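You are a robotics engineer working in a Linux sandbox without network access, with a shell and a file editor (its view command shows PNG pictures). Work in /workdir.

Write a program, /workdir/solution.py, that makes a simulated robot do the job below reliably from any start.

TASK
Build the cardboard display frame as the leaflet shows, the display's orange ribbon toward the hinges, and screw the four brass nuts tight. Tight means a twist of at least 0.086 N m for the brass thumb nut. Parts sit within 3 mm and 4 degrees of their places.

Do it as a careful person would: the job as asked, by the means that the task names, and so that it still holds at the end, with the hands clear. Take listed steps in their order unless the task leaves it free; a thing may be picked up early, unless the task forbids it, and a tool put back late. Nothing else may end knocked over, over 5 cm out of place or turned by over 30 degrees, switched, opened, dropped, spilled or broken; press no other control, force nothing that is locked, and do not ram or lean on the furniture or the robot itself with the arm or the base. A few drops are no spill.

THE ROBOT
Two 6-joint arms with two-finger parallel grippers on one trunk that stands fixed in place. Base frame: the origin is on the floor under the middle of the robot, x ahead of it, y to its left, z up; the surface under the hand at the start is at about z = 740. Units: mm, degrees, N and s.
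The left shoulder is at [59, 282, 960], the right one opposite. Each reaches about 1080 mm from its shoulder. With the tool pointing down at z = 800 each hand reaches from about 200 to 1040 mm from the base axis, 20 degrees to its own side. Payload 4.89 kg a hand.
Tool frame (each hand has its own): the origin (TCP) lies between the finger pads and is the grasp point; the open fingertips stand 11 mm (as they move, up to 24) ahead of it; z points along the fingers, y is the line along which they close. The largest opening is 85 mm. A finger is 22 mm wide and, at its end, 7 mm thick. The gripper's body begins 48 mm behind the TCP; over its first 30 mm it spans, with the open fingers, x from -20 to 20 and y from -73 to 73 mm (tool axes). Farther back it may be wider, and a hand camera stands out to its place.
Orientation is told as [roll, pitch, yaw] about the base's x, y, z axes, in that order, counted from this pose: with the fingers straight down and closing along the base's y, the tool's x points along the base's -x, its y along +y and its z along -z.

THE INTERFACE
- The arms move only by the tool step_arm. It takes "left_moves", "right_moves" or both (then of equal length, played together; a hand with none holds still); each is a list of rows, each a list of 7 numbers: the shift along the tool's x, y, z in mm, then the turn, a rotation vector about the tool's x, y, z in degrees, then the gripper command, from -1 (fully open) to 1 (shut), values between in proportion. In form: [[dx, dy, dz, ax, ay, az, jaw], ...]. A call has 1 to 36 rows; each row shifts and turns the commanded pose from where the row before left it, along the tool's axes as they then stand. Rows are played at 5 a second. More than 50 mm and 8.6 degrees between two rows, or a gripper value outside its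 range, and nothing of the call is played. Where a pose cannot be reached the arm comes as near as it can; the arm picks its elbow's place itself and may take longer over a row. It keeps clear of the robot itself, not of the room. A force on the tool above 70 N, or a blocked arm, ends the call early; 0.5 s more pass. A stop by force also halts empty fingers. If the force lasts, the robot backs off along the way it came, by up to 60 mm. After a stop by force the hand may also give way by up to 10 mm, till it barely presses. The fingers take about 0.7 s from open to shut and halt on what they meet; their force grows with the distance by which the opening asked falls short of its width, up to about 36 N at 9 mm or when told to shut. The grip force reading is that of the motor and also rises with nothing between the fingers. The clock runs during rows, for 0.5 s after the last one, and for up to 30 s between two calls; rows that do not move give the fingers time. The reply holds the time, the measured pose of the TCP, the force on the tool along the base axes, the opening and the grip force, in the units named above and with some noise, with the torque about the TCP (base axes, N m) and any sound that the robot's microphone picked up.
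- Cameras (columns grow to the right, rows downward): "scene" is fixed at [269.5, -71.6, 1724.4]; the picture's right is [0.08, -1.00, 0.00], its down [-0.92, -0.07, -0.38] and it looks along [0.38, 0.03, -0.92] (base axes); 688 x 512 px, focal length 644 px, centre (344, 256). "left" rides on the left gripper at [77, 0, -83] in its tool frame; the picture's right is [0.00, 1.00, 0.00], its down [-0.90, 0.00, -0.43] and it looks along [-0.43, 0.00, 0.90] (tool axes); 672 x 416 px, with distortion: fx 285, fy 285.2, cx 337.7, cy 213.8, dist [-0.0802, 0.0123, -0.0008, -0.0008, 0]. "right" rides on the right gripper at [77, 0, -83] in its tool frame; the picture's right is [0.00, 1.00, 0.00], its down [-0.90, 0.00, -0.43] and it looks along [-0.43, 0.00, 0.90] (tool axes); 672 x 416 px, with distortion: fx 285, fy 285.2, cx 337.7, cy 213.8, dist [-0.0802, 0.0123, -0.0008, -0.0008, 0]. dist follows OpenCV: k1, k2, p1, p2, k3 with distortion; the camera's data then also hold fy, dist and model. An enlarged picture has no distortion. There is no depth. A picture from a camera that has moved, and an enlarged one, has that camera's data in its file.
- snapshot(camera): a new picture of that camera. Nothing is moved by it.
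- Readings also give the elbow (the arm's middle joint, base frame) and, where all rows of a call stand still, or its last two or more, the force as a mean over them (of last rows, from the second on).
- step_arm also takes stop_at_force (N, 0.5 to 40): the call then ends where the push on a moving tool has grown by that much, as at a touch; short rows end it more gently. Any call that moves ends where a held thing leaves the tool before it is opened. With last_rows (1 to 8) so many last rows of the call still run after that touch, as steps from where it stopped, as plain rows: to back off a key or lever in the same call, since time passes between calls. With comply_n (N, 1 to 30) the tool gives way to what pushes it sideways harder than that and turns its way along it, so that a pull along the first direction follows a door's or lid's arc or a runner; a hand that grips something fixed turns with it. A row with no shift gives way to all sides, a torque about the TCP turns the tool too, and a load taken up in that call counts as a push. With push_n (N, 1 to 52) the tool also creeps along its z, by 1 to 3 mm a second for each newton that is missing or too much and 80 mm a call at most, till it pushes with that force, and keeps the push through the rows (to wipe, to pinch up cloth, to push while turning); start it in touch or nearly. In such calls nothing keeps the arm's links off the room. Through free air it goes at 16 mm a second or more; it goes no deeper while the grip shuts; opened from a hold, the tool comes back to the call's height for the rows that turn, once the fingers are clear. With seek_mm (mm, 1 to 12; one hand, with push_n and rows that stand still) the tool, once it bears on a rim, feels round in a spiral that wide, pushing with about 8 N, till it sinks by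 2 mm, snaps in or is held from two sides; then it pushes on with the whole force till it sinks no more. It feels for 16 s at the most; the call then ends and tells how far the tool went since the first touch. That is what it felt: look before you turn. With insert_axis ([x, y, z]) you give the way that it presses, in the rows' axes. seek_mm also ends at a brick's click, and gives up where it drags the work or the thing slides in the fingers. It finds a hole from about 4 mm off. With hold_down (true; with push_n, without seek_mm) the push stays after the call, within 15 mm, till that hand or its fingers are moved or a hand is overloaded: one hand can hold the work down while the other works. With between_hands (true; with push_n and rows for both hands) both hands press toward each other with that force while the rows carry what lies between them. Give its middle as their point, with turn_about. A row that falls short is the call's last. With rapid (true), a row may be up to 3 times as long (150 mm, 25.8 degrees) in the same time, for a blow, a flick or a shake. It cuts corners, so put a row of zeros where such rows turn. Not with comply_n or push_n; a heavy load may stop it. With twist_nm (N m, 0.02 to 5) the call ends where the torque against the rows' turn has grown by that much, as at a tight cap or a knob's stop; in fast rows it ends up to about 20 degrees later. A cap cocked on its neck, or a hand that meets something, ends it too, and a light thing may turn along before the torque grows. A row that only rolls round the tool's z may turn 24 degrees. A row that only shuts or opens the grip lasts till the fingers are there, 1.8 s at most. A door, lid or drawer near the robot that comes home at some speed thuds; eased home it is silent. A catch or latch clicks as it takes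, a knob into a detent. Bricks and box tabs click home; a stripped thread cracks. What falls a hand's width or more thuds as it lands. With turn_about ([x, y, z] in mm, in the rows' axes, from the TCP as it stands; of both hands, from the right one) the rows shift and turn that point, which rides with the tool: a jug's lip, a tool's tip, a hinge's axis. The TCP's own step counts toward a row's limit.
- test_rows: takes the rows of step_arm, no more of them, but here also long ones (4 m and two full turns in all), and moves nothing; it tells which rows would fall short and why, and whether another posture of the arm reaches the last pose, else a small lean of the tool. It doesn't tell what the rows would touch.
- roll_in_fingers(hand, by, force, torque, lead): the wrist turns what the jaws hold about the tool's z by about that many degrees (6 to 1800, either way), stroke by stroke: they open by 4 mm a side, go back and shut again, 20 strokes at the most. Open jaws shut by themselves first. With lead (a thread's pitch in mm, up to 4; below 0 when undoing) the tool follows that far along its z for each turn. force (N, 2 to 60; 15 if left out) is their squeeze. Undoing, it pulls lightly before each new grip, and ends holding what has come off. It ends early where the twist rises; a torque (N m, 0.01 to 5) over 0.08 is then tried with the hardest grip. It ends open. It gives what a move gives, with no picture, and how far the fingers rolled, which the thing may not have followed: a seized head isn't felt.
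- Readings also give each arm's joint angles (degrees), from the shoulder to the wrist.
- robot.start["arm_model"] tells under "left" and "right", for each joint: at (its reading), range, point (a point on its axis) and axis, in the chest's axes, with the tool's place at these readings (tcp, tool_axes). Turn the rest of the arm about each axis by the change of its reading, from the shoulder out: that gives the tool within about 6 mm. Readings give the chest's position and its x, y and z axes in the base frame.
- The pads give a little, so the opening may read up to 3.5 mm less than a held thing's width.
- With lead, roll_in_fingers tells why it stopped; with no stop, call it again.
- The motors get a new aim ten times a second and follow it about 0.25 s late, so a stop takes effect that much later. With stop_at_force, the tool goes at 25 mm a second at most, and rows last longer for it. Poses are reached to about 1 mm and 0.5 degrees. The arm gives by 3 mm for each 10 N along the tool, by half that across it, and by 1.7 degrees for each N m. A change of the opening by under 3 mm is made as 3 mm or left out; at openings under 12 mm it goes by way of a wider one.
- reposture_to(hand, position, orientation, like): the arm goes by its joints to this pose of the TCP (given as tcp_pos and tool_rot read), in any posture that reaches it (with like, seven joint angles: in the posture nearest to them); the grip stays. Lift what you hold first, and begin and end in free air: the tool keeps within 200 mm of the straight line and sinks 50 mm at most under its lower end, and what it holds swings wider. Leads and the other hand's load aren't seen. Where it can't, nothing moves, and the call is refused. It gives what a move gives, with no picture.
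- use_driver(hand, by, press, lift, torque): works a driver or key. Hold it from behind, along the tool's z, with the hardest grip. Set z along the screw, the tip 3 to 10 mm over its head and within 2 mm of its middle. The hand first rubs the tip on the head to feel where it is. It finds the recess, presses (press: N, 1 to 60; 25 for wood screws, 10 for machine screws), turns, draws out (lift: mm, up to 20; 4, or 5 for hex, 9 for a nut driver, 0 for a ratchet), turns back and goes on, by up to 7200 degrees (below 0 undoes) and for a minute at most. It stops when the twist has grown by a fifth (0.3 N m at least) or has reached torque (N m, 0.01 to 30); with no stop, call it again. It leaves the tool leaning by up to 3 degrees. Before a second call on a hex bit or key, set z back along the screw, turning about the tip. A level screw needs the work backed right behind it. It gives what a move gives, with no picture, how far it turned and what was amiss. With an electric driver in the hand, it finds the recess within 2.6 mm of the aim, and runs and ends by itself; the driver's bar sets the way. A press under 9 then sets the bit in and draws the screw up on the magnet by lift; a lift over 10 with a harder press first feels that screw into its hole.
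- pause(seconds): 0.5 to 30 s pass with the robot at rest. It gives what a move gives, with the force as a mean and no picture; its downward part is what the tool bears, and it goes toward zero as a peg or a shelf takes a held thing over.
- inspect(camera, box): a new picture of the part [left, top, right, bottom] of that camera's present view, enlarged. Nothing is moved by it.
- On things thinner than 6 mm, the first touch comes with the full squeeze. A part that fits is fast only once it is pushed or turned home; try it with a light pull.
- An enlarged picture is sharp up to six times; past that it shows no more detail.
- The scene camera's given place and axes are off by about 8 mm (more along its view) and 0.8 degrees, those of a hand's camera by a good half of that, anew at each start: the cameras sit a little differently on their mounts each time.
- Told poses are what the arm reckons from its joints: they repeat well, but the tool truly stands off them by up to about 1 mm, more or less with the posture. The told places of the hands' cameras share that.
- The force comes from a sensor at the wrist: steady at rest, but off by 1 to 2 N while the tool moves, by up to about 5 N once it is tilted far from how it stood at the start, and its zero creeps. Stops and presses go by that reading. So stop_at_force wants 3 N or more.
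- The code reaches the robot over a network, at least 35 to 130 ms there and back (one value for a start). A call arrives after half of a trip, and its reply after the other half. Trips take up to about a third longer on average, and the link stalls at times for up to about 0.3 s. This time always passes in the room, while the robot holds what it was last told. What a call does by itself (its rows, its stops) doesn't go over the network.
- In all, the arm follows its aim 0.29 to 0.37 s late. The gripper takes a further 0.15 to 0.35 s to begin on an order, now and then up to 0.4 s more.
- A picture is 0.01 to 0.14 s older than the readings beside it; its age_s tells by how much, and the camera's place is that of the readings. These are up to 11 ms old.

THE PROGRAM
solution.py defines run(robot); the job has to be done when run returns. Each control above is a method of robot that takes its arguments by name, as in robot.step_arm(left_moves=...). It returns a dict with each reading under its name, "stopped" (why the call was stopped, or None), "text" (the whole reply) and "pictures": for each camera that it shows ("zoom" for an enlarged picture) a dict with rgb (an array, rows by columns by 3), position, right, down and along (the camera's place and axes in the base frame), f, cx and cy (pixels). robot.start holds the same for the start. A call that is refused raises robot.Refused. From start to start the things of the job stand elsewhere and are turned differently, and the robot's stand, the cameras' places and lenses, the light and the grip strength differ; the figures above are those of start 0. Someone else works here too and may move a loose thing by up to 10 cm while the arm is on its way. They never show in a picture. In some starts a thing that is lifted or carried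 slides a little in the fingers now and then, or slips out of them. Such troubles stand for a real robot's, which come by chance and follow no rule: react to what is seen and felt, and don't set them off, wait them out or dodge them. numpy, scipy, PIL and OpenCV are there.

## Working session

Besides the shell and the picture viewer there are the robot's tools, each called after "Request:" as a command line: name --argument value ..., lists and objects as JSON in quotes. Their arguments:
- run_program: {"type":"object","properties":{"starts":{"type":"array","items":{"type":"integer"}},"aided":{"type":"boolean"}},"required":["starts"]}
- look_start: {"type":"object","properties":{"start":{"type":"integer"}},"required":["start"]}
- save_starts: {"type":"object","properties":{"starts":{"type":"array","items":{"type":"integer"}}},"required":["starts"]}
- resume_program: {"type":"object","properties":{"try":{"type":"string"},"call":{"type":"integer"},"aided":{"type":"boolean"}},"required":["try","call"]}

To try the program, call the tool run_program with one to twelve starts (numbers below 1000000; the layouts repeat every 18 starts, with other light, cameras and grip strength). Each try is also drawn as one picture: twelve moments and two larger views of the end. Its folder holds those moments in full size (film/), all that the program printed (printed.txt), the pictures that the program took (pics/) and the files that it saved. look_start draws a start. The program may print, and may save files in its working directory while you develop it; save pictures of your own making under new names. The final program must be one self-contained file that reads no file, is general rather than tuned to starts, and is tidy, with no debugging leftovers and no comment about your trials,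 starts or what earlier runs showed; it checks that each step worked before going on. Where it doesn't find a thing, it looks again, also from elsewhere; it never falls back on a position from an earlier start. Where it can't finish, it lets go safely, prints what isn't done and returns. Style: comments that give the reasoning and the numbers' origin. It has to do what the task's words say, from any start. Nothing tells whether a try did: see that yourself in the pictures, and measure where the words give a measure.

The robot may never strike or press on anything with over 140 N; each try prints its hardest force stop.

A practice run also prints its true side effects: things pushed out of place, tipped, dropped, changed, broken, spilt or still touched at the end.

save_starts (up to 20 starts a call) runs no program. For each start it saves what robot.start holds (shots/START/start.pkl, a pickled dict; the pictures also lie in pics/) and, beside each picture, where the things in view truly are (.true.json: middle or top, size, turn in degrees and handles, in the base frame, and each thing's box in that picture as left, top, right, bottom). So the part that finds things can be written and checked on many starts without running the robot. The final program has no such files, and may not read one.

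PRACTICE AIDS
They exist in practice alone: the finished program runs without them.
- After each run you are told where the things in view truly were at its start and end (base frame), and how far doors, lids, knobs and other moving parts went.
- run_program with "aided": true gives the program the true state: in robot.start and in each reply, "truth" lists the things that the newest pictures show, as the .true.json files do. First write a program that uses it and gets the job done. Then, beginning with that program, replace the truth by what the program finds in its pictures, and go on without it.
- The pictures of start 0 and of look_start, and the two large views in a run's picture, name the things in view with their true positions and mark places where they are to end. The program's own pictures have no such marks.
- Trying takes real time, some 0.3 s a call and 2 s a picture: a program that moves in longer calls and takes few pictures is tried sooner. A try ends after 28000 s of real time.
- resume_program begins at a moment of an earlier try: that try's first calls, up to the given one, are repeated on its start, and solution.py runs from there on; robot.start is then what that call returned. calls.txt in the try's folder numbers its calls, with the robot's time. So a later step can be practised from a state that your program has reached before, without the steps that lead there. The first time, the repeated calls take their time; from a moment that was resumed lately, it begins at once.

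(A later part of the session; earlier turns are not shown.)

```bash
cd /workdir; cat src/e_layers.py
```

```text
# ---------------------------------------------------------------- laying the sheets and the display

# A way to take a part somewhere: the arm, its tool's pose in the part's frame, the part's goal.
Carry = namedtuple("Carry", "arm grasp goal")


def overlap(part, frame, other, other_frame):
    """Whether two parts' outlines, seen from above, come within 3 mm of each other."""
    boxes = [(tuple(f[:2, 3]), tuple(2 * p.half + 3.0), yaw_of(f)) for p, f in ((part, frame), (other, other_frame))]
    return cv2.rotatedRectangleIntersection(*boxes)[0] != cv2.INTERSECT_NONE


def corner_errors(part, frame, goal):
    """How far the part's corners lie from their places, in the goal's axes."""
    offset = inverse(goal) @ frame
    offset = offset @ flat_pose((0, 0, 0), wrap(yaw_of(offset), part.period) - yaw_of(offset))
    return carry(offset, part.corners) - part.corners


class Stacker:
    """Lays the layers on the plate one by one, and looks at each before it fetches the next."""

    def __init__(self, bench):
        self.bench, self.room = bench, bench.room
        # Where parts were taken from; others can be set aside there.
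        self.vacated = []
        # The arms and grip directions with which the present layer has been tried.
        self.tries = []
        # The part that was taken up and has not been laid down as meant.
        self.load = None

    def lay_all(self):
        for part, top in LAYERS:
            # None stands for a check that failed: the part may lie on the stack then, so no other is brought.
            in_place, self.tries = False, []
            for _ in range(12):
                if in_place is False:
                    self.attempt(self.bring, part, top)
                in_place = self.attempt(self.check, part, top)
                if in_place:
                    break
            else:
                return
            self.bench.level += 1

    def attempt(self, step, *arguments):
        """Runs a step, and then sees to a part that it lost or had to put down."""
        result = self.bench.attempt(step, *arguments)
        for _ in range(3):
            if self.load is not None:
                self.bench.attempt(self.retrieve)
        return result

    def retrieve(self):
        """Looks below the hand for the sheet that it had. One that lies partly on the plate is set
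        aside, as it would hide the studs and be buried by the next."""
        arm, plate = self.bench.active, self.bench.plate
        part, self.load = self.load, None
        if part is not DISPLAY:
            below = flat_pose([*arm.aim[:2, 3], plate[2, 3] + STUD_TOP / 2], yaw_of(arm.aim))
            frame = self.sight(arm, part, below, [raised(plate, STUD_TOP)], 70.0)[0]
            if overlap(part, frame, PLATE, plate) and level_gap(frame, plate) > 10.0:
                print(f"The {part.name} lies partly on the plate.")
                self.set_aside(part, frame)

    def plan(self, part, source, goals, arms):
        """Ways to carry the part, best first. The fingers close across its width, 8 mm down its
        sides, 7 on the display's 7.3 mm flange; over the stack they stay above the layer below.
        To gain reach or to miss something, the hand may lean, or take it 22 mm off its middle,
        toward the camera so that this end stays in view. What has failed counts as worse."""
        plate, depth = self.bench.plate, 7.0 if part is DISPLAY else 8.0
        if part is not DISPLAY and level_gap(source, plate) < 80.0:
            depth = np.clip(source[2, 3] - plate[2, 3] - self.bench.stack_top - 0.5, 3.0, depth)
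        leans = (0, -8, 8, -16, 16, -24, 24) if depth > 5.0 else (0,)
        goals = [goal @ flat_pose((0, 0, 0), yaw) for goal in goals for yaw in np.arange(0.0, 360.0, part.period)]
        options = []
        for arm, flip, lean, shift in itertools.product(arms, (0, 180), leans, (0, 22)):
            axes = tool_axes(flip, lean)
            tip = -shift * heading(flip) - (depth - 11.0 * abs(np.sin(np.radians(lean)))) * UP
            grasp = pose(tip - finger_reach(2 * part.half[1]) * axes[:, 2], axes)
            for goal in goals:
                ends = (source @ grasp, goal @ grasp)
                if all(self.room.allows(arm, raised(end, height)) for end in ends for height in (0.0, 50.0)):
                    cost = sum(arm.strain(end) + abs(arm.posture(end)[1]) / 50 for end in ends)
                    cost += 15.0 * sum(other is arm and ends[0][:3, 0] @ facing > 0.0 for other, facing in self.tries)
                    options.append((cost + abs(lean) + shift / 3 + gap(source, goal)[1] / 10, Carry(arm, grasp, goal)))
        return [way for _, way in sorted(options, key=lambda option: option[0])]

    def bring(self, part, top):
        """Fetches a part of this kind and lays it at that height, or first clears the way to it."""
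        bench = self.bench
        if bench.stale or not bench.loose[part]:
            bench.survey(part)
        others = [(other, frame) for other in (BEZEL, FRAME, SPACER) if other is not part for frame in bench.loose[other]]
        if not bench.loose[part]:
            print(f"The {part.name} is not to be seen; it may lie under another part.")
            unmoved = [item for item in others if all(level_gap(item[1], place) > 35.0 for place in self.vacated)]
            return self.set_aside(*unmoved[0]) if unmoved else None
        # Of two like sheets, one that touches the plate goes first, and then the one that lies freer.
        sources = sorted(bench.loose[part], key=lambda source: (not overlap(part, source, PLATE, bench.plate),
                                                                sum(overlap(part, source, *item) for item in others)))
        for other, frame in others:
            # Sheets rest higher than the display, so where they overlap it they lie on top.
            if part is DISPLAY and overlap(part, sources[0], other, frame):
                self.set_aside(other, frame)
        for source in sources:
            for way in self.plan(part, source, [raised(bench.plate, top)], bench.arms)[:1]:
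                arm = bench.use(way.arm)
                blocked = STACK.shows_green(bench.measure_stack(arm), raised(bench.plate, bench.stack_top))
                goals = [raised(bench.plate, top)]
                frame, view = self.sight(arm, part, source, goals)
                if part is BEZEL or not (blocked or part.shows_green(view, frame)):
                    return self.place(arm, part, *self.pick(arm, part, frame, goals))
                print("The green bezel lies in the way.")
                bench.survey(BEZEL)
                return self.set_aside(BEZEL, bench.loose[BEZEL][0]) if bench.loose[BEZEL] else None
        raise Trouble(f"the {part.name} lies out of reach")

    def set_aside(self, part, source):
        """Moves a sheet that is in the way to where another one lay, so that it can be taken again."""
        bench = self.bench
        lying = [(PLATE, bench.plate)] + [(other, frame) for other, frames in bench.loose.items() for frame in frames]
        places = [place for place in self.vacated if not any(overlap(SPACER, place, *item) for item in lying)]
        ways = self.plan(part, source, places, bench.arms)
        if not ways:
            raise Trouble(f"there is no place within reach to set the {part.name} aside")
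        arm = bench.use(ways[0].arm)
        held, goal = self.pick(arm, part, self.sight(arm, part, source, places)[0], places)
        arm.travel(raised(goal, 25.0) @ inverse(held), hang=8.0)
        arm.lower(raised(goal, -2.0) @ inverse(self.held_pose(arm, part, held)), 4.0)
        self.release(arm, part)
        bench.loose[part].append(goal)
        self.tries = []

    def sight(self, arm, part, guess, goals, radius=45.0):
        """The pose of a loose part as the hand sees it from above, and that view."""
        arm.opening = FULL_OPEN
        ways = self.plan(part, guess, goals, [arm])
        yaw = yaw_of(guess @ ways[0].grasp) + 180.0 if ways else arm.bearing(guess[:3, 3])
        # From another side the lamp's glare lies elsewhere.
        for swing in (0.0, 110.0):
            arm.travel(self.room.viewpoint(arm, guess[:3, 3], 130.0, yaw + swing))
            view = arm.look(carry(guess, part.corners), radius)
            for frame in part.sight(view, guess, radius):
                log("sighted", part.name, fmt(frame))  #D
                self.room.include(carry(frame, part.corners))
                return frame, view
        self.tries.append((arm, -heading(yaw)))
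        raise Trouble(f"the {part.name} is no longer where it was seen")

    def pick(self, arm, part, frame, goals):
        """Takes up the part. Gives its pose in the tool's frame, and the goal that suits this grip."""
        bench, width = self.bench, 2 * part.half[1]
        arm.opening = min(FULL_OPEN, width + 14.0)
        tried, seen = [], frame
        for way in self.plan(part, frame, goals, [arm]):
            if any(abs(way.grasp[0, 3] - x) < 12.0 for x in tried):
                continue
            tried.append(way.grasp[0, 3])
            arm.travel(raised(seen @ way.grasp, 35.0))
            self.tries.append((arm, arm.aim[:3, 0]))
            seen = part.follow(arm.look(carry(seen, part.corners), 10.0), seen)
            if seen is None:
                raise Trouble(f"the {part.name} is no longer where it was seen")
            log("   over", arm.side, fmt(seen), "grasp", fmt(way.grasp))  #D
            arm.settle(raised(seen @ way.grasp, 25.0))
            if arm.lower(seen @ way.grasp, 4.0):
                if carry(inverse(seen), fingertips(arm.tool, arm.opening))[:, 2].min() > -2.2:
                    arm.rise(30.0)
                    continue
                # The tips stand on something low enough; as they close they reach out further.
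                arm.rise(finger_reach(width) - finger_reach(arm.opening))
            # 4 mm under the width gives 18 N: firm, and far from crushing the card.
            if abs(arm.grip(width - 4.0) - width) > 2.5:
                raise Trouble(f"the fingers closed to {arm.read('grip_width')} mm, not on the {part.name}")
            self.load, arm.way_back, held = part, arm.tool, inverse(arm.tool) @ seen
            arm.rise(35.0)
            bench.loose[part] = [other for other in bench.loose[part] if level_gap(other, frame) > 46.0]
            if part is not DISPLAY and tilt_of(seen) < 2.0:
                self.vacated.append(seen)
            return self.held_pose(arm, part, held), way.goal
        if tried and level_gap(seen, bench.plate) > 45.0:
            self.draw_clear(arm, part, *self.sight(arm, part, seen, goals))
        raise Trouble(f"the fingers found no free place on the {part.name}")

    def draw_clear(self, arm, part, frame, view):
        """Shut fingertips draw a hemmed-in part 25 mm toward its freer side. They press with 5 N on the
        display's middle, where it cannot tip, or on a sheet's bar; five rows let the push build up."""
        ground = Ground([view], frame, self.bench.table_z)
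        across = heading(yaw_of(frame) + 90.0)
        across = min(across, -across, key=lambda way: ground.crowding(frame[:3, 3] + (part.half[1] + 25.0) * way, yaw_of(frame)))
        self.touch(arm, frame[:3, 3] + (0.0 if part is DISPLAY else 30.0) * across, yaw_of(frame), 4.0)
        arm.play([arm.aim] * 5 + arm.path(arm.aim, pose(25.0 * across) @ arm.aim, 2.0), push_n=5.0)
        arm.rise(20.0)

    @staticmethod
    def held_pose(arm, part, held, sharp=False):
        """Where the part lies in the hand now; it may have slid."""
        view = arm.look(carry(arm.tool @ held, part.corners), 10.0)
        frame = part.follow(view, arm.tool_at(view) @ held, (8.0,) + part.reaches)
        if frame is None:
            raise Trouble(f"the {part.name} is not in the hand as it was")
        rough = frame  #D
        frame = arm.sharpen(part, frame) if sharp else frame
        log("   held", fmt(inverse(arm.tool_at(view)) @ frame), "w", arm.read("grip_width"), arm.read("grip_force"), "sharp-rough", (inverse(rough) @ frame)[:3, 3].round(2), rotvec_of((inverse(rough) @ frame)[:3, :3]).round(2))  #D
        return inverse(arm.tool_at(view)) @ frame

    def check_studs(self, arm, part, held, goal):
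        """With the load in hand, stops just short, where the camera sees two studs past its end.
        Gives the goal as they show it."""
        plate = self.bench.plate
        over = arm.cleared(goal @ inverse(held), hang=8.0)
        eye = carry(inverse(plate), (over @ arm.mount @ arm.correction)[:3, 3])
        side = np.sign(plate[:3, 0] @ over[:3, 0])
        end = np.array([side * part.half[0], 0.0, (over @ held)[2, 3] - plate[2, 3]])
        hidden = side * (eye[0] + (end[0] - eye[0]) * (eye[2] - STUD_TOP) / (eye[2] - end[2]))
        arm.travel(pose(-side * plate[:3, 0] * max(0.0, hidden + 7.0 - HOLES[0, 0])) @ over, hang=8.0)
        shift = self.bench.stud_shift(arm, HOLES[HOLES[:, 0] * side > 0])
        arm.move(over)
        return pose(shift) @ goal

    def place(self, arm, part, held, goal):
        """Lines the part up 2.5 mm over the studs' tips, or the display over the window that its back
        fits in, lowers it by touch and lets go. If it catches, it is lifted and measured anew."""
        bench = self.bench
        goal = self.check_studs(arm, part, held, goal)
        tips_z = bench.plate[2, 3] + STUD_TOP
        for retries in range(4, -1, -1):
            held = self.held_pose(arm, part, held, sharp=True)
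            seated = goal @ inverse(held)
            # The fingertips stand below a sheet, so it is let go a little high and slides the rest.
            spare = fingertips(seated, arm.read("grip_width"))[:, 2].min() - bench.plate[2, 3] - bench.stack_top
            target = raised(seated, -1.0 if part is DISPLAY else max(0.0, 0.7 - spare))
            hover = raised(seated, 9.0 if part is DISPLAY else tips_z + 2.5 + part.thickness - goal[2, 3])
            if arm.lower(hover, 5.0):
                raise Trouble(f"the {part.name} met something above its place")
            arm.settle(hover)
            log("   hover", corner_errors(part, arm.tool @ held, goal)[:, :2].round(2).tolist())  #D
            touched = arm.lower(arm.aim @ inverse(hover) @ target, 6.0)
            short = arm.tool[2, 3] - target[2, 3]
            entered = tips_z - (arm.tool @ held)[2, 3] + part.thickness
            log("   lowered: touched", touched, "short %.1f entered %.1f" % (short, entered), corner_errors(part, arm.tool @ held, goal)[:, :2].round(2).tolist())  #D
            down = not touched or short < 3.0
            if part is DISPLAY:
                # No stud guides it, and each landing errs anew by the arm's 1 mm steps.
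                done = down and np.abs(corner_errors(part, arm.tool @ held, goal)[:, :2]).max() < 0.85 - 0.1 * retries
            else:
                # A sheet that binds with the studs already in its holes frees itself when let go.
                done = down or entered > (5.0 if retries > 2 else 1.5)
            if done:
                return self.release(arm, part)
            arm.rise(hover[2, 3] + 2.0 - arm.aim[2, 3])
        raise Trouble(f"the {part.name} does not go down into its place")

    def release(self, arm, part):
        self.load = arm.way_back = None
        arm.grip(min(FULL_OPEN, 2 * part.half[1] + 12.0))
        arm.rise(25.0)

    def on_stack(self, arm, part, top, swing):
        """The pose of this layer's part on the stack, or None, and the view that shows it.
        The layer below may be of the same kind; it lies a whole sheet lower."""
        goal = raised(self.bench.plate, top)
        for end in (0, 1, -1):
            view, below = self.bench.view_stack(arm, end, swing), []
            for frame in part.sight(view, goal, 70.0):
                if all(level_gap(frame, other) > 5.0 for other in below):
                    frame = arm.sharpen(part, frame)
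                    if (part, round(top - 3.6, 1)) not in LAYERS or frame[2, 3] > goal[2, 3] - 1.8:
                        return frame, view
                    below.append(frame)
        return None, view

    def check(self, part, top):
        """Tells whether the part lies in its place. A sheet that hangs on the studs is pressed home,
        one that lies on them in any other way is set aside, and the display is laid again."""
        bench = self.bench
        arm, pressed = bench.use(bench.active), False
        # Each new look is from another side, which moves the hand's shadow and the glare.
        for swing in (0.0, 15.0, -15.0, 30.0, -30.0):
            frame, view = self.on_stack(arm, part, top, swing)
            if frame is None:
                log("check: absent", part.name)  #D
                return False
            errors = corner_errors(part, frame, raised(bench.plate, top))
            # Down means that no corner stands half a sheet too high.
            down = errors[:, 2].max() < (2.5 if pressed else 1.8)
            # A part that lies well off its place may hide the studs; else they have to show.
            if (down or part is DISPLAY) and not bench.fit_plate(arm, view, bench.level + 1) and np.abs(errors[:, :2]).max() < 10.0:
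                continue
            goal = raised(bench.plate, top)
            offset = np.abs(corner_errors(part, frame, goal)[:, :2]).max()
            log("check", part.name, corner_errors(part, frame, goal).round(2).tolist(), down)  #D
            # The frames' windows leave the display 1.2 mm all round.
            if down and offset < (0.9 if part is DISPLAY else 1.5):
                return True
            pressed = not (pressed or down or part is DISPLAY or offset > 3.0)
            if pressed:
                self.press(arm, frame, goal)
                continue
            print(f"The {part.name} lies amiss on the stack.")
            if part is not DISPLAY:
                self.set_aside(part, frame)
                return False
            self.place(arm, part, *self.pick(arm, part, frame, [goal]))
        raise Trouble(f"the {part.name} does not show in its place")

    def press(self, arm, frame, goal):
        """Presses lightly on each end bar, between the studs; the higher end first."""
        for spot in sorted(carry(frame, [[-69.5, 0.0, 0.0], [69.5, 0.0, 0.0]]), key=lambda point: -point[2]):
            self.touch(arm, np.array([*spot[:2], goal[2, 3]]), yaw_of(goal) + 90.0, 7.0)
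            arm.rise(20.0)

    @staticmethod
    def touch(arm, spot, yaw, force):
        """Shut fingertips, their broad side along that yaw, come down on the spot with that force."""
        arm.opening, bearing = 0.0, arm.bearing(spot)
        tool = pose(spot + finger_reach(0.0) * UP, tool_axes(bearing + wrap(yaw - bearing, 180.0)))
        arm.travel(arm.cleared(tool))
        arm.lower(raised(tool, -2.0), force)
```

```bash
cd /workdir; cat src/a_head.py src/c_arm.py src/d_bench.py
```

```text
"""Builds the cardboard display frame and screws its four thumb nuts tight.

The leaflet's order is kept: two brown spacers on the back plate's studs, the display with its
ribbon toward the hinges, two white frames, the green bezel, four nuts. The scene camera tells
roughly where things lie; all that is touched is first measured by the hand's own camera.
Lengths are in mm, angles in degrees. The parts' sizes are measured from enlarged pictures.
"""

import itertools
from collections import namedtuple
from contextlib import suppress
from functools import cached_property

import cv2
import numpy as np
from scipy import fft, ndimage
from scipy.spatial.transform import Rotation

UP = np.array([0.0, 0.0, 1.0])
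# From the robot's description: the table's height, the tool's axes with the fingers down, the largest opening.
TABLE_Z = 740.0
TOOL_DOWN = np.diag([-1.0, 1.0, -1.0])
FULL_OPEN = 85.0


CLOCK, SHOT = [0.0], [0]  #D
LOG, say = [], print  #D
def log(*words): LOG or LOG.append(open("log.txt", "w")); say("%.0f/%d" % (CLOCK[0], SHOT[0]), *words, file=LOG[0], flush=True)  #D
def print(*words): log("PRINT", *words); "Noticed" in str(words) or say(*words)  #D
def fmt(T): return "%s yaw %.2f tilt %.2f" % (T[:3, 3].round(2), yaw_of(T), tilt_of(T))  #D
np.set_printoptions(suppress=True, linewidth=200)  #D
class Recorder:  #D
    def __init__(self, robot):  #D
        self.robot, self.start, self.Refused = robot, robot.start, robot.Refused  #D
        self.keep("start", {}, robot.start)  #D
    def keep(self, name, arguments, reply):  #D
        slim = {k: v for k, v in reply.items() if k != "pictures"}  #D
        if name in ("start", "inspect"): slim["pictures"] = {c: {k: v for k, v in p.items() if k != "rgb"} for c, p in reply["pictures"].items()}  #D
        with open("replies.pkl", "ab") as file: __import__("pickle").dump((name, arguments, slim), file)  #D
        return reply  #D
    def __getattr__(self, name): return lambda **arguments: self.keep(name, arguments, getattr(self.robot, name)(**arguments))  #D
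class Trouble(Exception):
    """A step did not work; the text says what was seen or felt."""


# ---------------------------------------------------------------- poses (4 x 4 matrices)

def unit(v):
    return v / np.linalg.norm(v, axis=-1, keepdims=True)


def wrap(angle, period=360.0):
    """The like angle that lies nearest to zero."""
    return (angle + period / 2) % period - period / 2


def heading(yaw):
    return np.stack([np.cos(np.radians(yaw)), np.sin(np.radians(yaw)), np.zeros_like(yaw, float)], -1)


def turn(rotvec):
    return cv2.Rodrigues(np.radians(np.asarray(rotvec, float)))[0]


def rotvec_of(rotation):
    return Rotation.from_matrix(rotation).as_rotvec(degrees=True)


def pose(position=(0, 0, 0), rotation=None):
    result = np.eye(4)
    result[:3, 3] = position
    if rotation is not None:
        result[:3, :3] = rotation
    return result


def flat_pose(position, yaw):
    return pose(position, turn([0, 0, yaw]))


def nudge(six):
    """The pose of a shift (first three) and a rotation vector (last three)."""
    return pose(six[:3], turn(six[3:]))


def inverse(frame):
    return pose(-frame[:3, :3].T @ frame[:3, 3], frame[:3, :3].T)


def carry(frame, points):
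    """Points that are given in the frame, in the axes that the frame is given in."""
    return np.asarray(points, float) @ frame[:3, :3].T + frame[:3, 3]


def raised(frame, height):
    return pose([0, 0, height]) @ frame


def yaw_of(frame):
    return np.degrees(np.arctan2(frame[1, 0], frame[0, 0]))


def tilt_of(frame):
    return np.degrees(np.arccos(np.clip(frame[2, 2], -1, 1)))


def gap(a, b):
    """Distance and angle between two poses."""
    return np.linalg.norm(a[:3, 3] - b[:3, 3]), np.linalg.norm(rotvec_of(a[:3, :3].T @ b[:3, :3]))


def level_gap(a, b):
    return np.linalg.norm(a[:2, 3] - b[:2, 3])


def tool_axes(yaw, lean=0.0, roll=0.0):
    """Fingers down; a positive lean, about the closing line, lifts the camera's side."""
    return turn([0, 0, yaw]) @ TOOL_DOWN @ turn([0, lean, 0]) @ turn([roll, 0, 0])


# ---------------------------------------------------------------- an arm and its camera

# Carried things and fingertips stay above this: a nut just begun on its stud reaches 41 mm.
CLEAR_Z = TABLE_Z + 54.0


def finger_reach(opening):
    """How far the fingertips stand ahead of the TCP: they swing on 57 mm links, 11 to 24 mm."""
    return 24.3 - 57.15 * (0.995 - np.sqrt(1 - (opening / 114.3 - 0.096) ** 2))


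def fingertips(tool, opening):
    """The corners of the two 22 mm by 7 mm finger ends."""
    sides = [sign * (opening / 2 + thickness) for sign in (-1, 1) for thickness in (0.0, 7.0)]
    return carry(tool, grid_points((-11.0, 11.0), sides) + finger_reach(opening) * UP)


class Arm:
    def __init__(self, robot, side):
        self.robot, self.side = robot, side
        self.reply = robot.start
        self.aim, self.at_rest = self.tool, True
        self.opening = FULL_OPEN
        # Where to put back what the hand holds if a step fails.
        self.way_back = None
        # The camera: its lens, its told place on the hand, and what calibration adds to that place.
        picture = robot.start["pictures"][side]
        self.lens = {key: picture[key] for key in ("f", "cx", "cy", "dist")}
        self.size = np.array(np.shape(picture["rgb"])[1::-1])
        self.gains = colour_gains(picture)
        self.mount = inverse(self.tool) @ View(picture).told
        self.correction = np.eye(4)
        # The arm's build, as far as it takes to tell what is within reach.
        model = robot.start["arm_model"][side]
        points, axes = np.array(model["point"]), np.array(model["axis"])
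        self.base = points[0] + robot.start["chest position"]
        in_plane = points - np.outer(points @ axes[1], axes[1])
        self.length = np.linalg.norm(in_plane[3] - in_plane[0]) + np.linalg.norm(in_plane[4] - in_plane[3])
        self.wrist_link = abs((points[6] - points[4]) @ axes[5])
        self.side_step = (points[5] - points[0]) @ axes[1]
        self.hand_length = (np.array(model["tcp"]) - points[5]) @ np.array(model["tool_axes"][2])
        self.outward = np.sign(self.base[1])
        # Here the arm is out of the other one's way and out of the scene camera's view of the work.
        self.rest = pose([self.base[0] + 320.0, self.base[1] + 30.0 * self.outward, TABLE_Z + 260.0], tool_axes(0.0))

    def read(self, name):
        return np.array(self.reply[f"{self.side}_{name}"], float)

    @property
    def tool(self):
        rotation = Rotation.from_euler("xyz", self.read("tool_rot"), degrees=True).as_matrix()
        return pose(self.read("tcp_pos"), rotation @ TOOL_DOWN)

    def posture(self, tool):
        """For a tool pose: reach to spare, the last joint's turn, the arm's bearing, wrist housings."""
        wrist = tool[:3, 3] - self.hand_length * tool[:3, 2]
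        span = wrist - self.base
        distance = max(np.hypot(span[0], span[1]), abs(self.side_step) + 1)
        bearing = np.degrees(np.arctan2(span[1], span[0]) - np.arcsin(self.side_step / distance))
        across = heading(bearing + 90.0)
        link = unit(np.cross(tool[:3, 2], across))
        fore_end = wrist - self.wrist_link * link - self.side_step * across
        stretch = np.linalg.norm(fore_end - self.base)
        twist = np.degrees(np.arctan2(link @ tool[:3, 1], -link @ tool[:3, 0]))
        return min(self.length - stretch, stretch - 200.0), twist, bearing, np.array([wrist, wrist - self.wrist_link * link, fore_end])

    def bearing(self, point):
        return self.posture(pose(point, TOOL_DOWN))[2]

    def reaches(self, tool):
        """The last joint ends at 175 degrees either way."""
        spare, twist = self.posture(tool)[:2]
        return spare > 8.0 and abs(twist) < 166.0

    def strain(self, tool):
        """How little the pose suits this arm: near the end of its reach, or far on the other's side."""
        return max(0.0, 50.0 - self.posture(tool)[0]) / 5 + max(0.0, -self.outward * tool[1, 3] - 60.0) / 20

    def path(self, start, target, step):
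        """Poses on the straight way, turning the way round that the last joint allows."""
        z = start[:3, :3].T @ target[:3, 2]
        axis = np.cross(UP, z)
        swing = axis * np.degrees(np.arctan2(np.linalg.norm(axis), z[2])) / (np.linalg.norm(axis) + 1e-12)
        spin = rotvec_of((start[:3, :3] @ turn(swing)).T @ target[:3, :3])[2]
        (_, twist0, bearing0, _), (_, twist1, bearing1, _) = self.posture(start), self.posture(target)
        wanted = twist1 - twist0 - (bearing1 - bearing0)
        spin = wanted + wrap(spin - wanted)
        shift = target[:3, 3] - start[:3, 3]
        # A row may turn 8.6 degrees.
        count = int(max(np.linalg.norm(shift) / step, np.hypot(np.linalg.norm(swing), spin) / 8.0)) + 1
        return [pose(start[:3, 3] + t * shift, start[:3, :3] @ turn(t * swing) @ turn([0, 0, t * spin]))
                for t in np.arange(1, count + 1) / count]

    def call(self, control, **arguments):
        """Gives why the call was stopped, or None. The robot keeps its aim from call to call,
        unless it was stopped or fell short, which shows as twice its own error of 1 mm and 0.5 degrees."""
        try:
            self.reply = getattr(self.robot, control)(**arguments)
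        except self.robot.Refused as refusal:
            self.aim = self.tool
            raise Trouble(f"the robot refused {control}: {refusal}") from refusal
        self.at_rest = control == "pause"
        distance, angle = gap(self.aim, self.tool)
        if self.reply["stopped"] or distance > 2.0 or angle > 1.0:
            self.aim = self.tool
        if self.reply["stopped"]: log("   stop", self.side, self.reply["t"], self.reply["stopped"][:110], self.read("wrist_force"))  #D
        if "sound" in self.reply["text"] or "hear" in self.reply["text"]: log("   SOUND", [l for l in self.reply["text"].split("\n") if "sound" in l or "hear" in l])  #D
        CLOCK[0] = self.reply["t"]  #D
        return self.reply["stopped"]

    def play(self, poses, **options):
        """One row a pose, 36 rows a call. Gives why it was stopped, or None."""
        for first in range(0, len(poses), 36):
            rows = []
            for target in poses[first:first + 36]:
                step = inverse(self.aim) @ target
                rows.append(np.round([*step[:3, 3], *rotvec_of(step[:3, :3]), 1 - 2 * self.opening / FULL_OPEN], 4).tolist())
                self.aim = target
            stopped = self.call("step_arm", **{f"{self.side}_moves": rows}, **options)
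            if stopped:
                return stopped
        return None

    def move(self, *targets, step=40.0, **options):
        legs = zip((self.aim,) + targets, targets)
        return self.play([waypoint for start, end in legs for waypoint in self.path(start, end, step)], **options)

    def settle(self, target):
        """The arm moves in whole mm along the tool's axes and sags a little; one more such step
        is made where it brings the tool nearer."""
        self.move(target, step=10.0)
        error = (inverse(self.tool) @ target)[:3, 3]
        if np.abs(error).max() > 0.65:
            self.move(self.aim @ pose(np.rint(error) * (np.abs(error) > 0.65)))

    def cleared(self, tool, hang=0.0):
        """The pose, raised if need be so that the fingertips, and a load that hangs lower, clear the work."""
        return raised(tool, max(0.0, CLEAR_Z + hang - fingertips(tool, self.opening)[:, 2].min()))

    def travel(self, target, hang=0.0):
        """Up, across and down, in rows of 40 mm (50 are allowed); half as fast with a load."""
        stops = [self.cleared(end, hang) for end in (self.aim, target) if self.cleared(end, hang)[2, 3] > end[2, 3] + 1.0]
        stopped = self.move(*stops, target, step=40.0 if self.way_back is None else 20.0)
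        if stopped or gap(self.tool, target)[0] > 6.0:
            raise Trouble(f"the {self.side} hand did not get to {target[:3, 3].round()} ({stopped or 'it fell short'})")

    def lower(self, target, force):
        """Goes slowly to the target; tells whether it met something on the way. The force must be
        over 3 N, as the sensor errs by 2 N in motion."""
        stopped = self.move(target, step=3.0, stop_at_force=force)
        if stopped and "force" not in stopped:
            raise Trouble(stopped)
        return bool(stopped)

    def rise(self, height):
        stopped = self.move(raised(self.aim, height), step=10.0)
        if stopped:
            raise Trouble(stopped)

    def grip(self, opening):
        """Five rows give the fingers their 0.7 s and their delay. Gives the opening reached."""
        self.opening = opening
        self.play([self.aim] * 5)
        return float(self.read("grip_width"))

    def enlarge(self, box):
        """A picture's told place strays from the tool's by a mm or so with the posture. The hand
        moves by the tool's readings, so the place is reckoned from these, once they are at rest."""
        if not self.at_rest:
            self.call("pause", seconds=0.5)
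        picture = self.robot.inspect(camera=self.side, box=np.rint(box).astype(int).tolist())["pictures"]["zoom"]
        axes = np.array([picture["right"], picture["down"], picture["along"]]).T
        position = self.read("tcp_pos") + axes @ self.mount[:3, :3].T @ self.mount[:3, 3]
        SHOT[0] += 1  #D
        with open("poses.txt", "a") as file: say(SHOT[0], *position, file=file)  #D
        return View({**picture, "position": position}, self.gains, self.correction)

    def look(self, points, margin):
        """An enlarged picture that takes in the points, with a margin in mm around them."""
        q = carry(inverse(self.tool @ self.mount @ self.correction), np.reshape(points, (-1, 3)))
        depth = np.maximum(q[:, 2:], 20.0)
        flat = np.clip(np.concatenate([(q[:, :2] + margin) / depth, (q[:, :2] - margin) / depth]), -1.4, 1.4)
        r2 = (flat ** 2).sum(1, keepdims=True)
        k1, k2 = self.lens["dist"][:2]
        pixels = flat * (1 + k1 * r2 + k2 * r2 ** 2) * self.lens["f"] + [self.lens["cx"], self.lens["cy"]]
        low, high = np.clip(pixels.min(0), 0, self.size), np.clip(pixels.max(0), 0, self.size)
        # The box gets the picture's own shape, and six times is the most that shows more.
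        half = self.size / 2 * np.clip(((high - low) / self.size).max(), 1 / 6, 1.0)
        middle = np.clip((low + high) / 2, half, self.size - half)
        return self.enlarge([*(middle - half), *(middle + half)])

    def tool_at(self, view):
        return view.told @ inverse(self.mount)

    def look_at_ends(self, frame, margin=14.0):
        """A sharp picture of each end of a part or of the plate."""
        return [self.look(carry(frame, end), margin) for end in (HOLES[:2], HOLES[2:])]

    def sharpen(self, part, frame):
        """A picture of a whole part tells its height to 2 mm; those of its ends tell it to 0.5."""
< truncated lines 321-358 >
...told @ correction
            found = [part.edges(view, frame, 1.2) for view in views]
        # Each view has to agree, to a third of a mm, at a good part of its edges.
        misfits = [np.abs(edge_misfit(view, frame, edges)) for view, edges in zip(views, found)]
        log("calibrated", self.side, part.name, len(views), correction[:3, 3].round(2), rotvec_of(correction[:3, :3]).round(2), fmt(frame), [(len(m), round(float(np.median(m)), 2)) for m in misfits])  #D
        if any((each < 0.35).sum() < 0.5 * part.least_edges for each in misfits):
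            raise Trouble(f"the views of the {part.name} disagree")
        self.correction = correction


class Room:
    """Where the hands may go. Over the parts, and from them to the arms, the air is free. From
    25 mm outside that ground anything may stand that leans away at 55 degrees, as the leaflet does."""

    # Balls round the fingers, the two knuckles, the gripper's body and the camera (tool axes);
    # the last three radii are those of the wrist's housings.
    BALLS = np.array([[0, 0, 0], [0, 48, -55], [0, -48, -55], [0, 0, -90], [78, 0, -92]], float)
    RADII = np.array([14.0, 24.0, 24.0, 42.0, 26.0, 62.0, 62.0, 62.0])

    def __init__(self, arms):
        self.ground = np.array([arm.base[:2] for arm in arms], np.float32)
        self.plate = None

    def include(self, points):
        self.ground = cv2.convexHull(np.concatenate([self.ground, np.asarray(points, np.float32)[:, :2]]))[:, 0]

    def allows(self, arm, tool):
        if not arm.reaches(tool):
            return False
        centres = np.concatenate([carry(tool, self.BALLS), arm.posture(tool)[3]])
        heights = centres[:, 2] - TABLE_Z
        outside = np.array([-cv2.pointPolygonTest(self.ground, centre[:2].tolist(), True) for centre in centres])
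        slope = np.radians(55.0)
        free = outside + self.RADII / np.sin(slope) < 25.0 + heights / np.tan(slope)
        # Loose parts and their rests are up to 16 mm high, the frame with its nuts 41 mm.
        floor = np.full(len(centres), 18.0)
        if self.plate is not None:
            beyond = np.maximum(np.abs(carry(inverse(self.plate), centres)[:, :2]) - PLATE.half, 0.0)
            floor[np.linalg.norm(beyond, axis=1) < self.RADII] = 42.0
        return bool(free.all() and (heights - self.RADII > floor)[1:].all())

    def viewpoint(self, arm, point, height, yaw):
        """Fingers down over the point at that yaw, or as near to that as the arm and the room allow.
        The hand may stand back until the camera sees the point at 48 degrees, between the fingers."""
        options = itertools.product(np.arange(0.0, 1.1 * (83.0 + height) - 76.0, 20.0), range(-180, 180, 15))
        for back, swing in sorted(options, key=lambda option: option[0] + 1.5 * abs(option[1])):
            tool = pose(point + height * UP - back * heading(yaw + swing), tool_axes(yaw + swing))
            if self.allows(arm, tool):
                return tool
        raise Trouble(f"the {arm.side} hand cannot get a view of {point.round()}")


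# ---------------------------------------------------------------- the table and what lies on it

# The leaflet's layers, each with the height of its top face over the plate's. The display's
# flange lies on the spacers, and the two frames pass round it.
LAYERS = ((SPACER, 3.6), (SPACER, 7.2), (DISPLAY, 14.5), (FRAME, 10.8), (FRAME, 14.4), (BEZEL, 18.0))


def tile_boxes(size, count):
    """Boxes that cover a picture, count by count, and overlap by a tenth."""
    tile = np.array(size) / (0.9 * count + 0.1)
    corners = 0.9 * tile * list(itertools.product(range(count), repeat=2))
    return np.rint(np.hstack([corners, corners + tile])).astype(int).tolist()


class Bench:
    """The two arms, the plate with the layers on it so far, and the parts that lie loose."""

    def __init__(self, robot):
        self.robot = robot
        self.arms = [Arm(robot, "left"), Arm(robot, "right")]
        self.active = self.arms[1]
        self.room = Room(self.arms)
        self.level = 0
        self.loose = {part: [] for part, _ in LAYERS}
        # After any surprise, what is known of the loose things' places is not trusted.
        self.stale = True

    @property
    def plate(self):
        """The middle of the plate's top face; y points toward the hinges."""
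        return self.room.plate

    @property
    def table_z(self):
        return self.plate[2, 3] - PLATE.thickness

    def topmost(self, level):
        """The part whose face lies round the studs after so many layers, and that face's height."""
        return [layer for layer in ((PLATE, 0.0),) + LAYERS[:level] if layer[0] is not DISPLAY][-1]

    @property
    def stack_top(self):
        return self.topmost(self.level)[1]

    def attempt(self, step, *arguments):
        """Runs a step; if it fails, lets go safely and gives None."""
        try:
            return step(*arguments)
        except Trouble as trouble:
            print(f"Noticed: {trouble}.")
            log("TROUBLE in", step.__name__)  #D
            self.stale = True
            for arm in self.arms:
                self.let_go(arm)
            return None

    @staticmethod
    def let_go(arm):
        """Puts a load back where it came from, or else straight down, and lifts the hand clear."""
        def holds():
            return arm.grip(arm.opening) > arm.opening + 2.0

        if arm.way_back is not None and holds():
            with suppress(Trouble):
                arm.travel(raised(arm.way_back, 25.0), hang=8.0)
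            with suppress(Trouble):
                if holds():
                    arm.lower(raised(arm.aim, arm.way_back[2, 3] - arm.aim[2, 3] - 1.0), 4.0)
        arm.way_back = None
        with suppress(Trouble):
            if arm.opening > 0.0:
                arm.grip(min(FULL_OPEN, max(arm.opening, arm.read("grip_width")) + 10.0))
            arm.move(arm.cleared(arm.aim), step=10.0)

    @staticmethod
    def park(arm):
        if gap(arm.aim, arm.rest)[0] > 10.0:
            arm.travel(arm.rest)

    def use(self, arm):
        """One arm works at a time; the other waits at its side."""
        self.active = arm
        for other in self.arms:
            if other is not arm:
                self.park(other)
        return arm

    def wide_views(self):
        """Pictures of the whole table: from the scene camera and, if more are asked for, from each
        hand at three places, 320 mm up and so above the leaflet."""
        for arm in self.arms:
            self.park(arm)
        scene = self.robot.start["pictures"]["scene"]
        gains, boxes = colour_gains(scene), tile_boxes(np.shape(scene["rgb"])[1::-1], 3)
        SHOT[0] += 9  #D
        yield [View(self.robot.inspect(camera="scene", box=box)["pictures"]["zoom"], gains) for box in boxes]
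        for arm in self.arms:
            arm.opening, sets = FULL_OPEN, []
            arm.travel(raised(arm.rest, 60.0))
            for x, y in ((380.0, 280.0), (380.0, 60.0), (640.0, 140.0)):
                place = np.array([x, y * arm.outward, TABLE_Z + 320.0])
                arm.travel(pose(place, tool_axes(arm.bearing(place))))
                sets.append([arm.enlarge(box) for box in tile_boxes(arm.size, 2)])
            arm.travel(raised(arm.rest, 60.0))
            self.park(arm)
            yield from sets

    @staticmethod
    def table_plan(views, cell):
        """All that the arms can reach, at the height of the parts' tops."""
        return Plan(views, np.array([620.0, 0.0, TABLE_Z + 12.0]), 520.0, cell)

    def find_stack(self, views, plan, level):
        """The plate under an outline that lies about where it did, or that has the topmost face's
        colour and hinges on one side; else None. The scene camera errs by 8 mm and 0.8 degrees,
        which makes 22 mm on the table."""
        part, height = self.topmost(level)
        for guess in part.matches(plan, 3) + STACK.matches(plan, 12):
            top, share = STACK.confirm(views, guess, (6.0, 4.0, 2.0), lies_level)
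            for plate in (raised(top, -height) @ flat_pose((0, 0, 0), yaw) for yaw in (0, 180) if share):
                familiar = self.plate is not None and level_gap(plate, self.plate) < 22.0 and gap(plate, self.plate)[1] < 8.0
                if familiar or (part.face_share(views, top) > 0.85 and hinge_contrast(views, plate) > 1.5):
                    return plate
        return None

    def overviews(self):
        """Yields each set of wide views with its plan, and the plate as it shows there. The first set
        to show the plate renews its place, but only if it has moved by more than the scene camera errs."""
        found = False
        for views in self.wide_views():
            plan = self.table_plan(views, 2.0)
            seen = self.find_stack(views, plan, self.level)
            log("overview plate", None if seen is None else fmt(seen))  #D
            if seen is not None and (self.plate is None or level_gap(seen, self.plate) > 30.0 or gap(seen, self.plate)[1] > 8.0):
                if found:
                    seen = None
                else:
                    self.room.plate = flat_pose([*seen[:2, 3], TABLE_Z + PLATE.thickness], yaw_of(seen))
                    self.room.include(carry(self.plate, PLATE.corners))
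            found = found or seen is not None
            yield views, plan, self.plate if seen is None else seen

    def survey(self, wanted):
        """Renews the list of loose parts, and goes on looking till the plate and the wanted part are seen."""
        parts = list(dict.fromkeys(part for part, _ in LAYERS[self.level:]))
        self.loose = {part: [] for part in self.loose}
        for views, plan, plate in self.overviews():
            for part in (part for part in parts if not self.loose[part]):
                for frame in part.search(views, plan, 8):
                    if plate is None or level_gap(frame, plate) > 30.0:
                        # From afar heights are not to be trusted, and places only to some 20 mm.
                        self.loose[part].append(flat_pose([*frame[:2, 3], TABLE_Z + 15.0], yaw_of(frame)))
                        self.room.include(carry(frame, part.corners * [0.75, 0.5, 0.0]))
            log("survey", {part.name: [f[:2, 3].round() for f in frames] for part, frames in self.loose.items()})  #D
            if plate is not None and self.loose[wanted]:
                break
        self.stale = False
        if self.plate is None:
            raise Trouble("the back plate is not to be seen")

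    def calibrate(self, arm):
        """Calibrates the hand's camera on the sheet that it can look at from the most sides."""
        if self.stale or not self.loose[SPACER]:
            self.survey(SPACER)
        options = [(part, frame, [tool for tool in arm.calibration_poses(frame) if self.room.allows(arm, tool)])
                   for part in (SPACER, FRAME, BEZEL) for frame in self.loose[part]]
        options = [option for option in options if len(option[2]) >= 6]
        if not options:
            raise Trouble(f"no sheet lies where the {arm.side} hand can look at it from all sides")
        arm.opening = FULL_OPEN
        self.use(arm).calibrate(*min(options, key=lambda option: arm.strain(option[2][0]) - 5 * len(option[2])))
        return True

    def view_stack(self, arm, end=0, swing=0.0):
        """A picture from over the plate's middle, or from over one end (-1 or 1) toward the other."""
        point = carry(self.plate, [50.0 * end, 0.0, 0.0])
        yaw, bearing = yaw_of(self.plate), arm.bearing(point)
        yaw = yaw + 90.0 * (1 + end) if end else bearing + wrap(yaw - bearing, 180.0)
        arm.opening = FULL_OPEN
        arm.travel(self.room.viewpoint(arm, point, 125.0, yaw + swing))
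        return arm.look(carry(self.plate, PLATE.corners), 40.0)

    def fit_plate(self, arm, view, level):
        """Renews the plate's pose, with so many layers on it; tells whether that worked.
        The topmost face tells the height best. As it has half a mm of play on the studs,
        their tips then tell the place, until nuts may hide them."""
        part, top = self.topmost(level)
        studs = [Studs(HOLES)] * (self.level < len(LAYERS))
        outlines, plan = [], Plan([view], self.plate[:3, 3] + top * UP, 130.0, 1.5)
        for guess in (self.plate, self.find_stack([view], plan, level)):
            if guess is not None:
                face = flat_pose([*guess[:2, 3], self.plate[2, 3] + top], yaw_of(guess))
                outlines.append(fit([view], STACK, face, (6.0, 4.0, 2.0), keeps_plane(face)))
        plate = raised(max(outlines, key=lambda outline: outline[1])[0], -top)
        log("   outline shares", [round(s, 2) for _, s in outlines])  #D
        ends = arm.look_at_ends(raised(plate, (top + STUD_TOP) / 2), 16.0)
        plate, share = fit(ends, Assembly([(part, top)] + [(tips, 0.0) for tips in studs]), plate, conditions=lies_level)
        log("   joint", fmt(plate), "share %.2f" % share)  #D
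        for tips in studs:
            plate, tips_share = fit(ends, tips, plate, (1.0, 0.6, 0.4), keeps_plane(plate))
            log("   tips share %.2f" % tips_share, level)  #D
            if tips_share < tips.least_share:
                return False
        log("plate", arm.side, fmt(plate), "share %.2f" % share)  #D
        # Nuts and a holding finger can hide half of the edges. The two hands agree on the
        # height within 2 mm; a fit to the foot of a wall is off by 3.6.
        if share < (0.33 if studs else 0.27) or (level and abs(plate[2, 3] - self.plate[2, 3]) > 2.7):
            return False
        self.room.plate = flat_pose(plate[:3, 3], yaw_of(plate))
        return True

    def stud_shift(self, arm, places):
        """How far these studs' tips show from where the plate was measured, with a load in hand."""
        plate, studs = self.plate, Studs(places)

        def keeps_turn(frame):
            return np.append(keeps_plane(plate)(frame), 8.0 * wrap(yaw_of(frame) - yaw_of(plate)))

        seen, share = fit([arm.look(carry(plate, studs.tips), 10.0)], studs, plate, conditions=keeps_turn)
        shift = (carry(seen, places) - carry(plate, places)).mean(0) * [1.0, 1.0, 0.0]
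        log("   near studs", shift.round(2), "share %.2f" % share)  #D
        # The arm's own error changes by a mm or so with its posture; more means that the plate has slid.
        if share < studs.least_share or np.linalg.norm(shift) > 1.8:
            raise Trouble("the plate has moved since it was measured")
        return shift

    def measure_stack(self, arm, end=0):
        """Renews the plate's pose and gives the view of it. Turning the hand moves its shadow and the glare."""
        for swing in (0.0, 30.0, -30.0):
            view = self.view_stack(arm, end, swing)
            if self.fit_plate(arm, view, self.level):
                return view
        raise Trouble("the stack does not show where and as it should")
```

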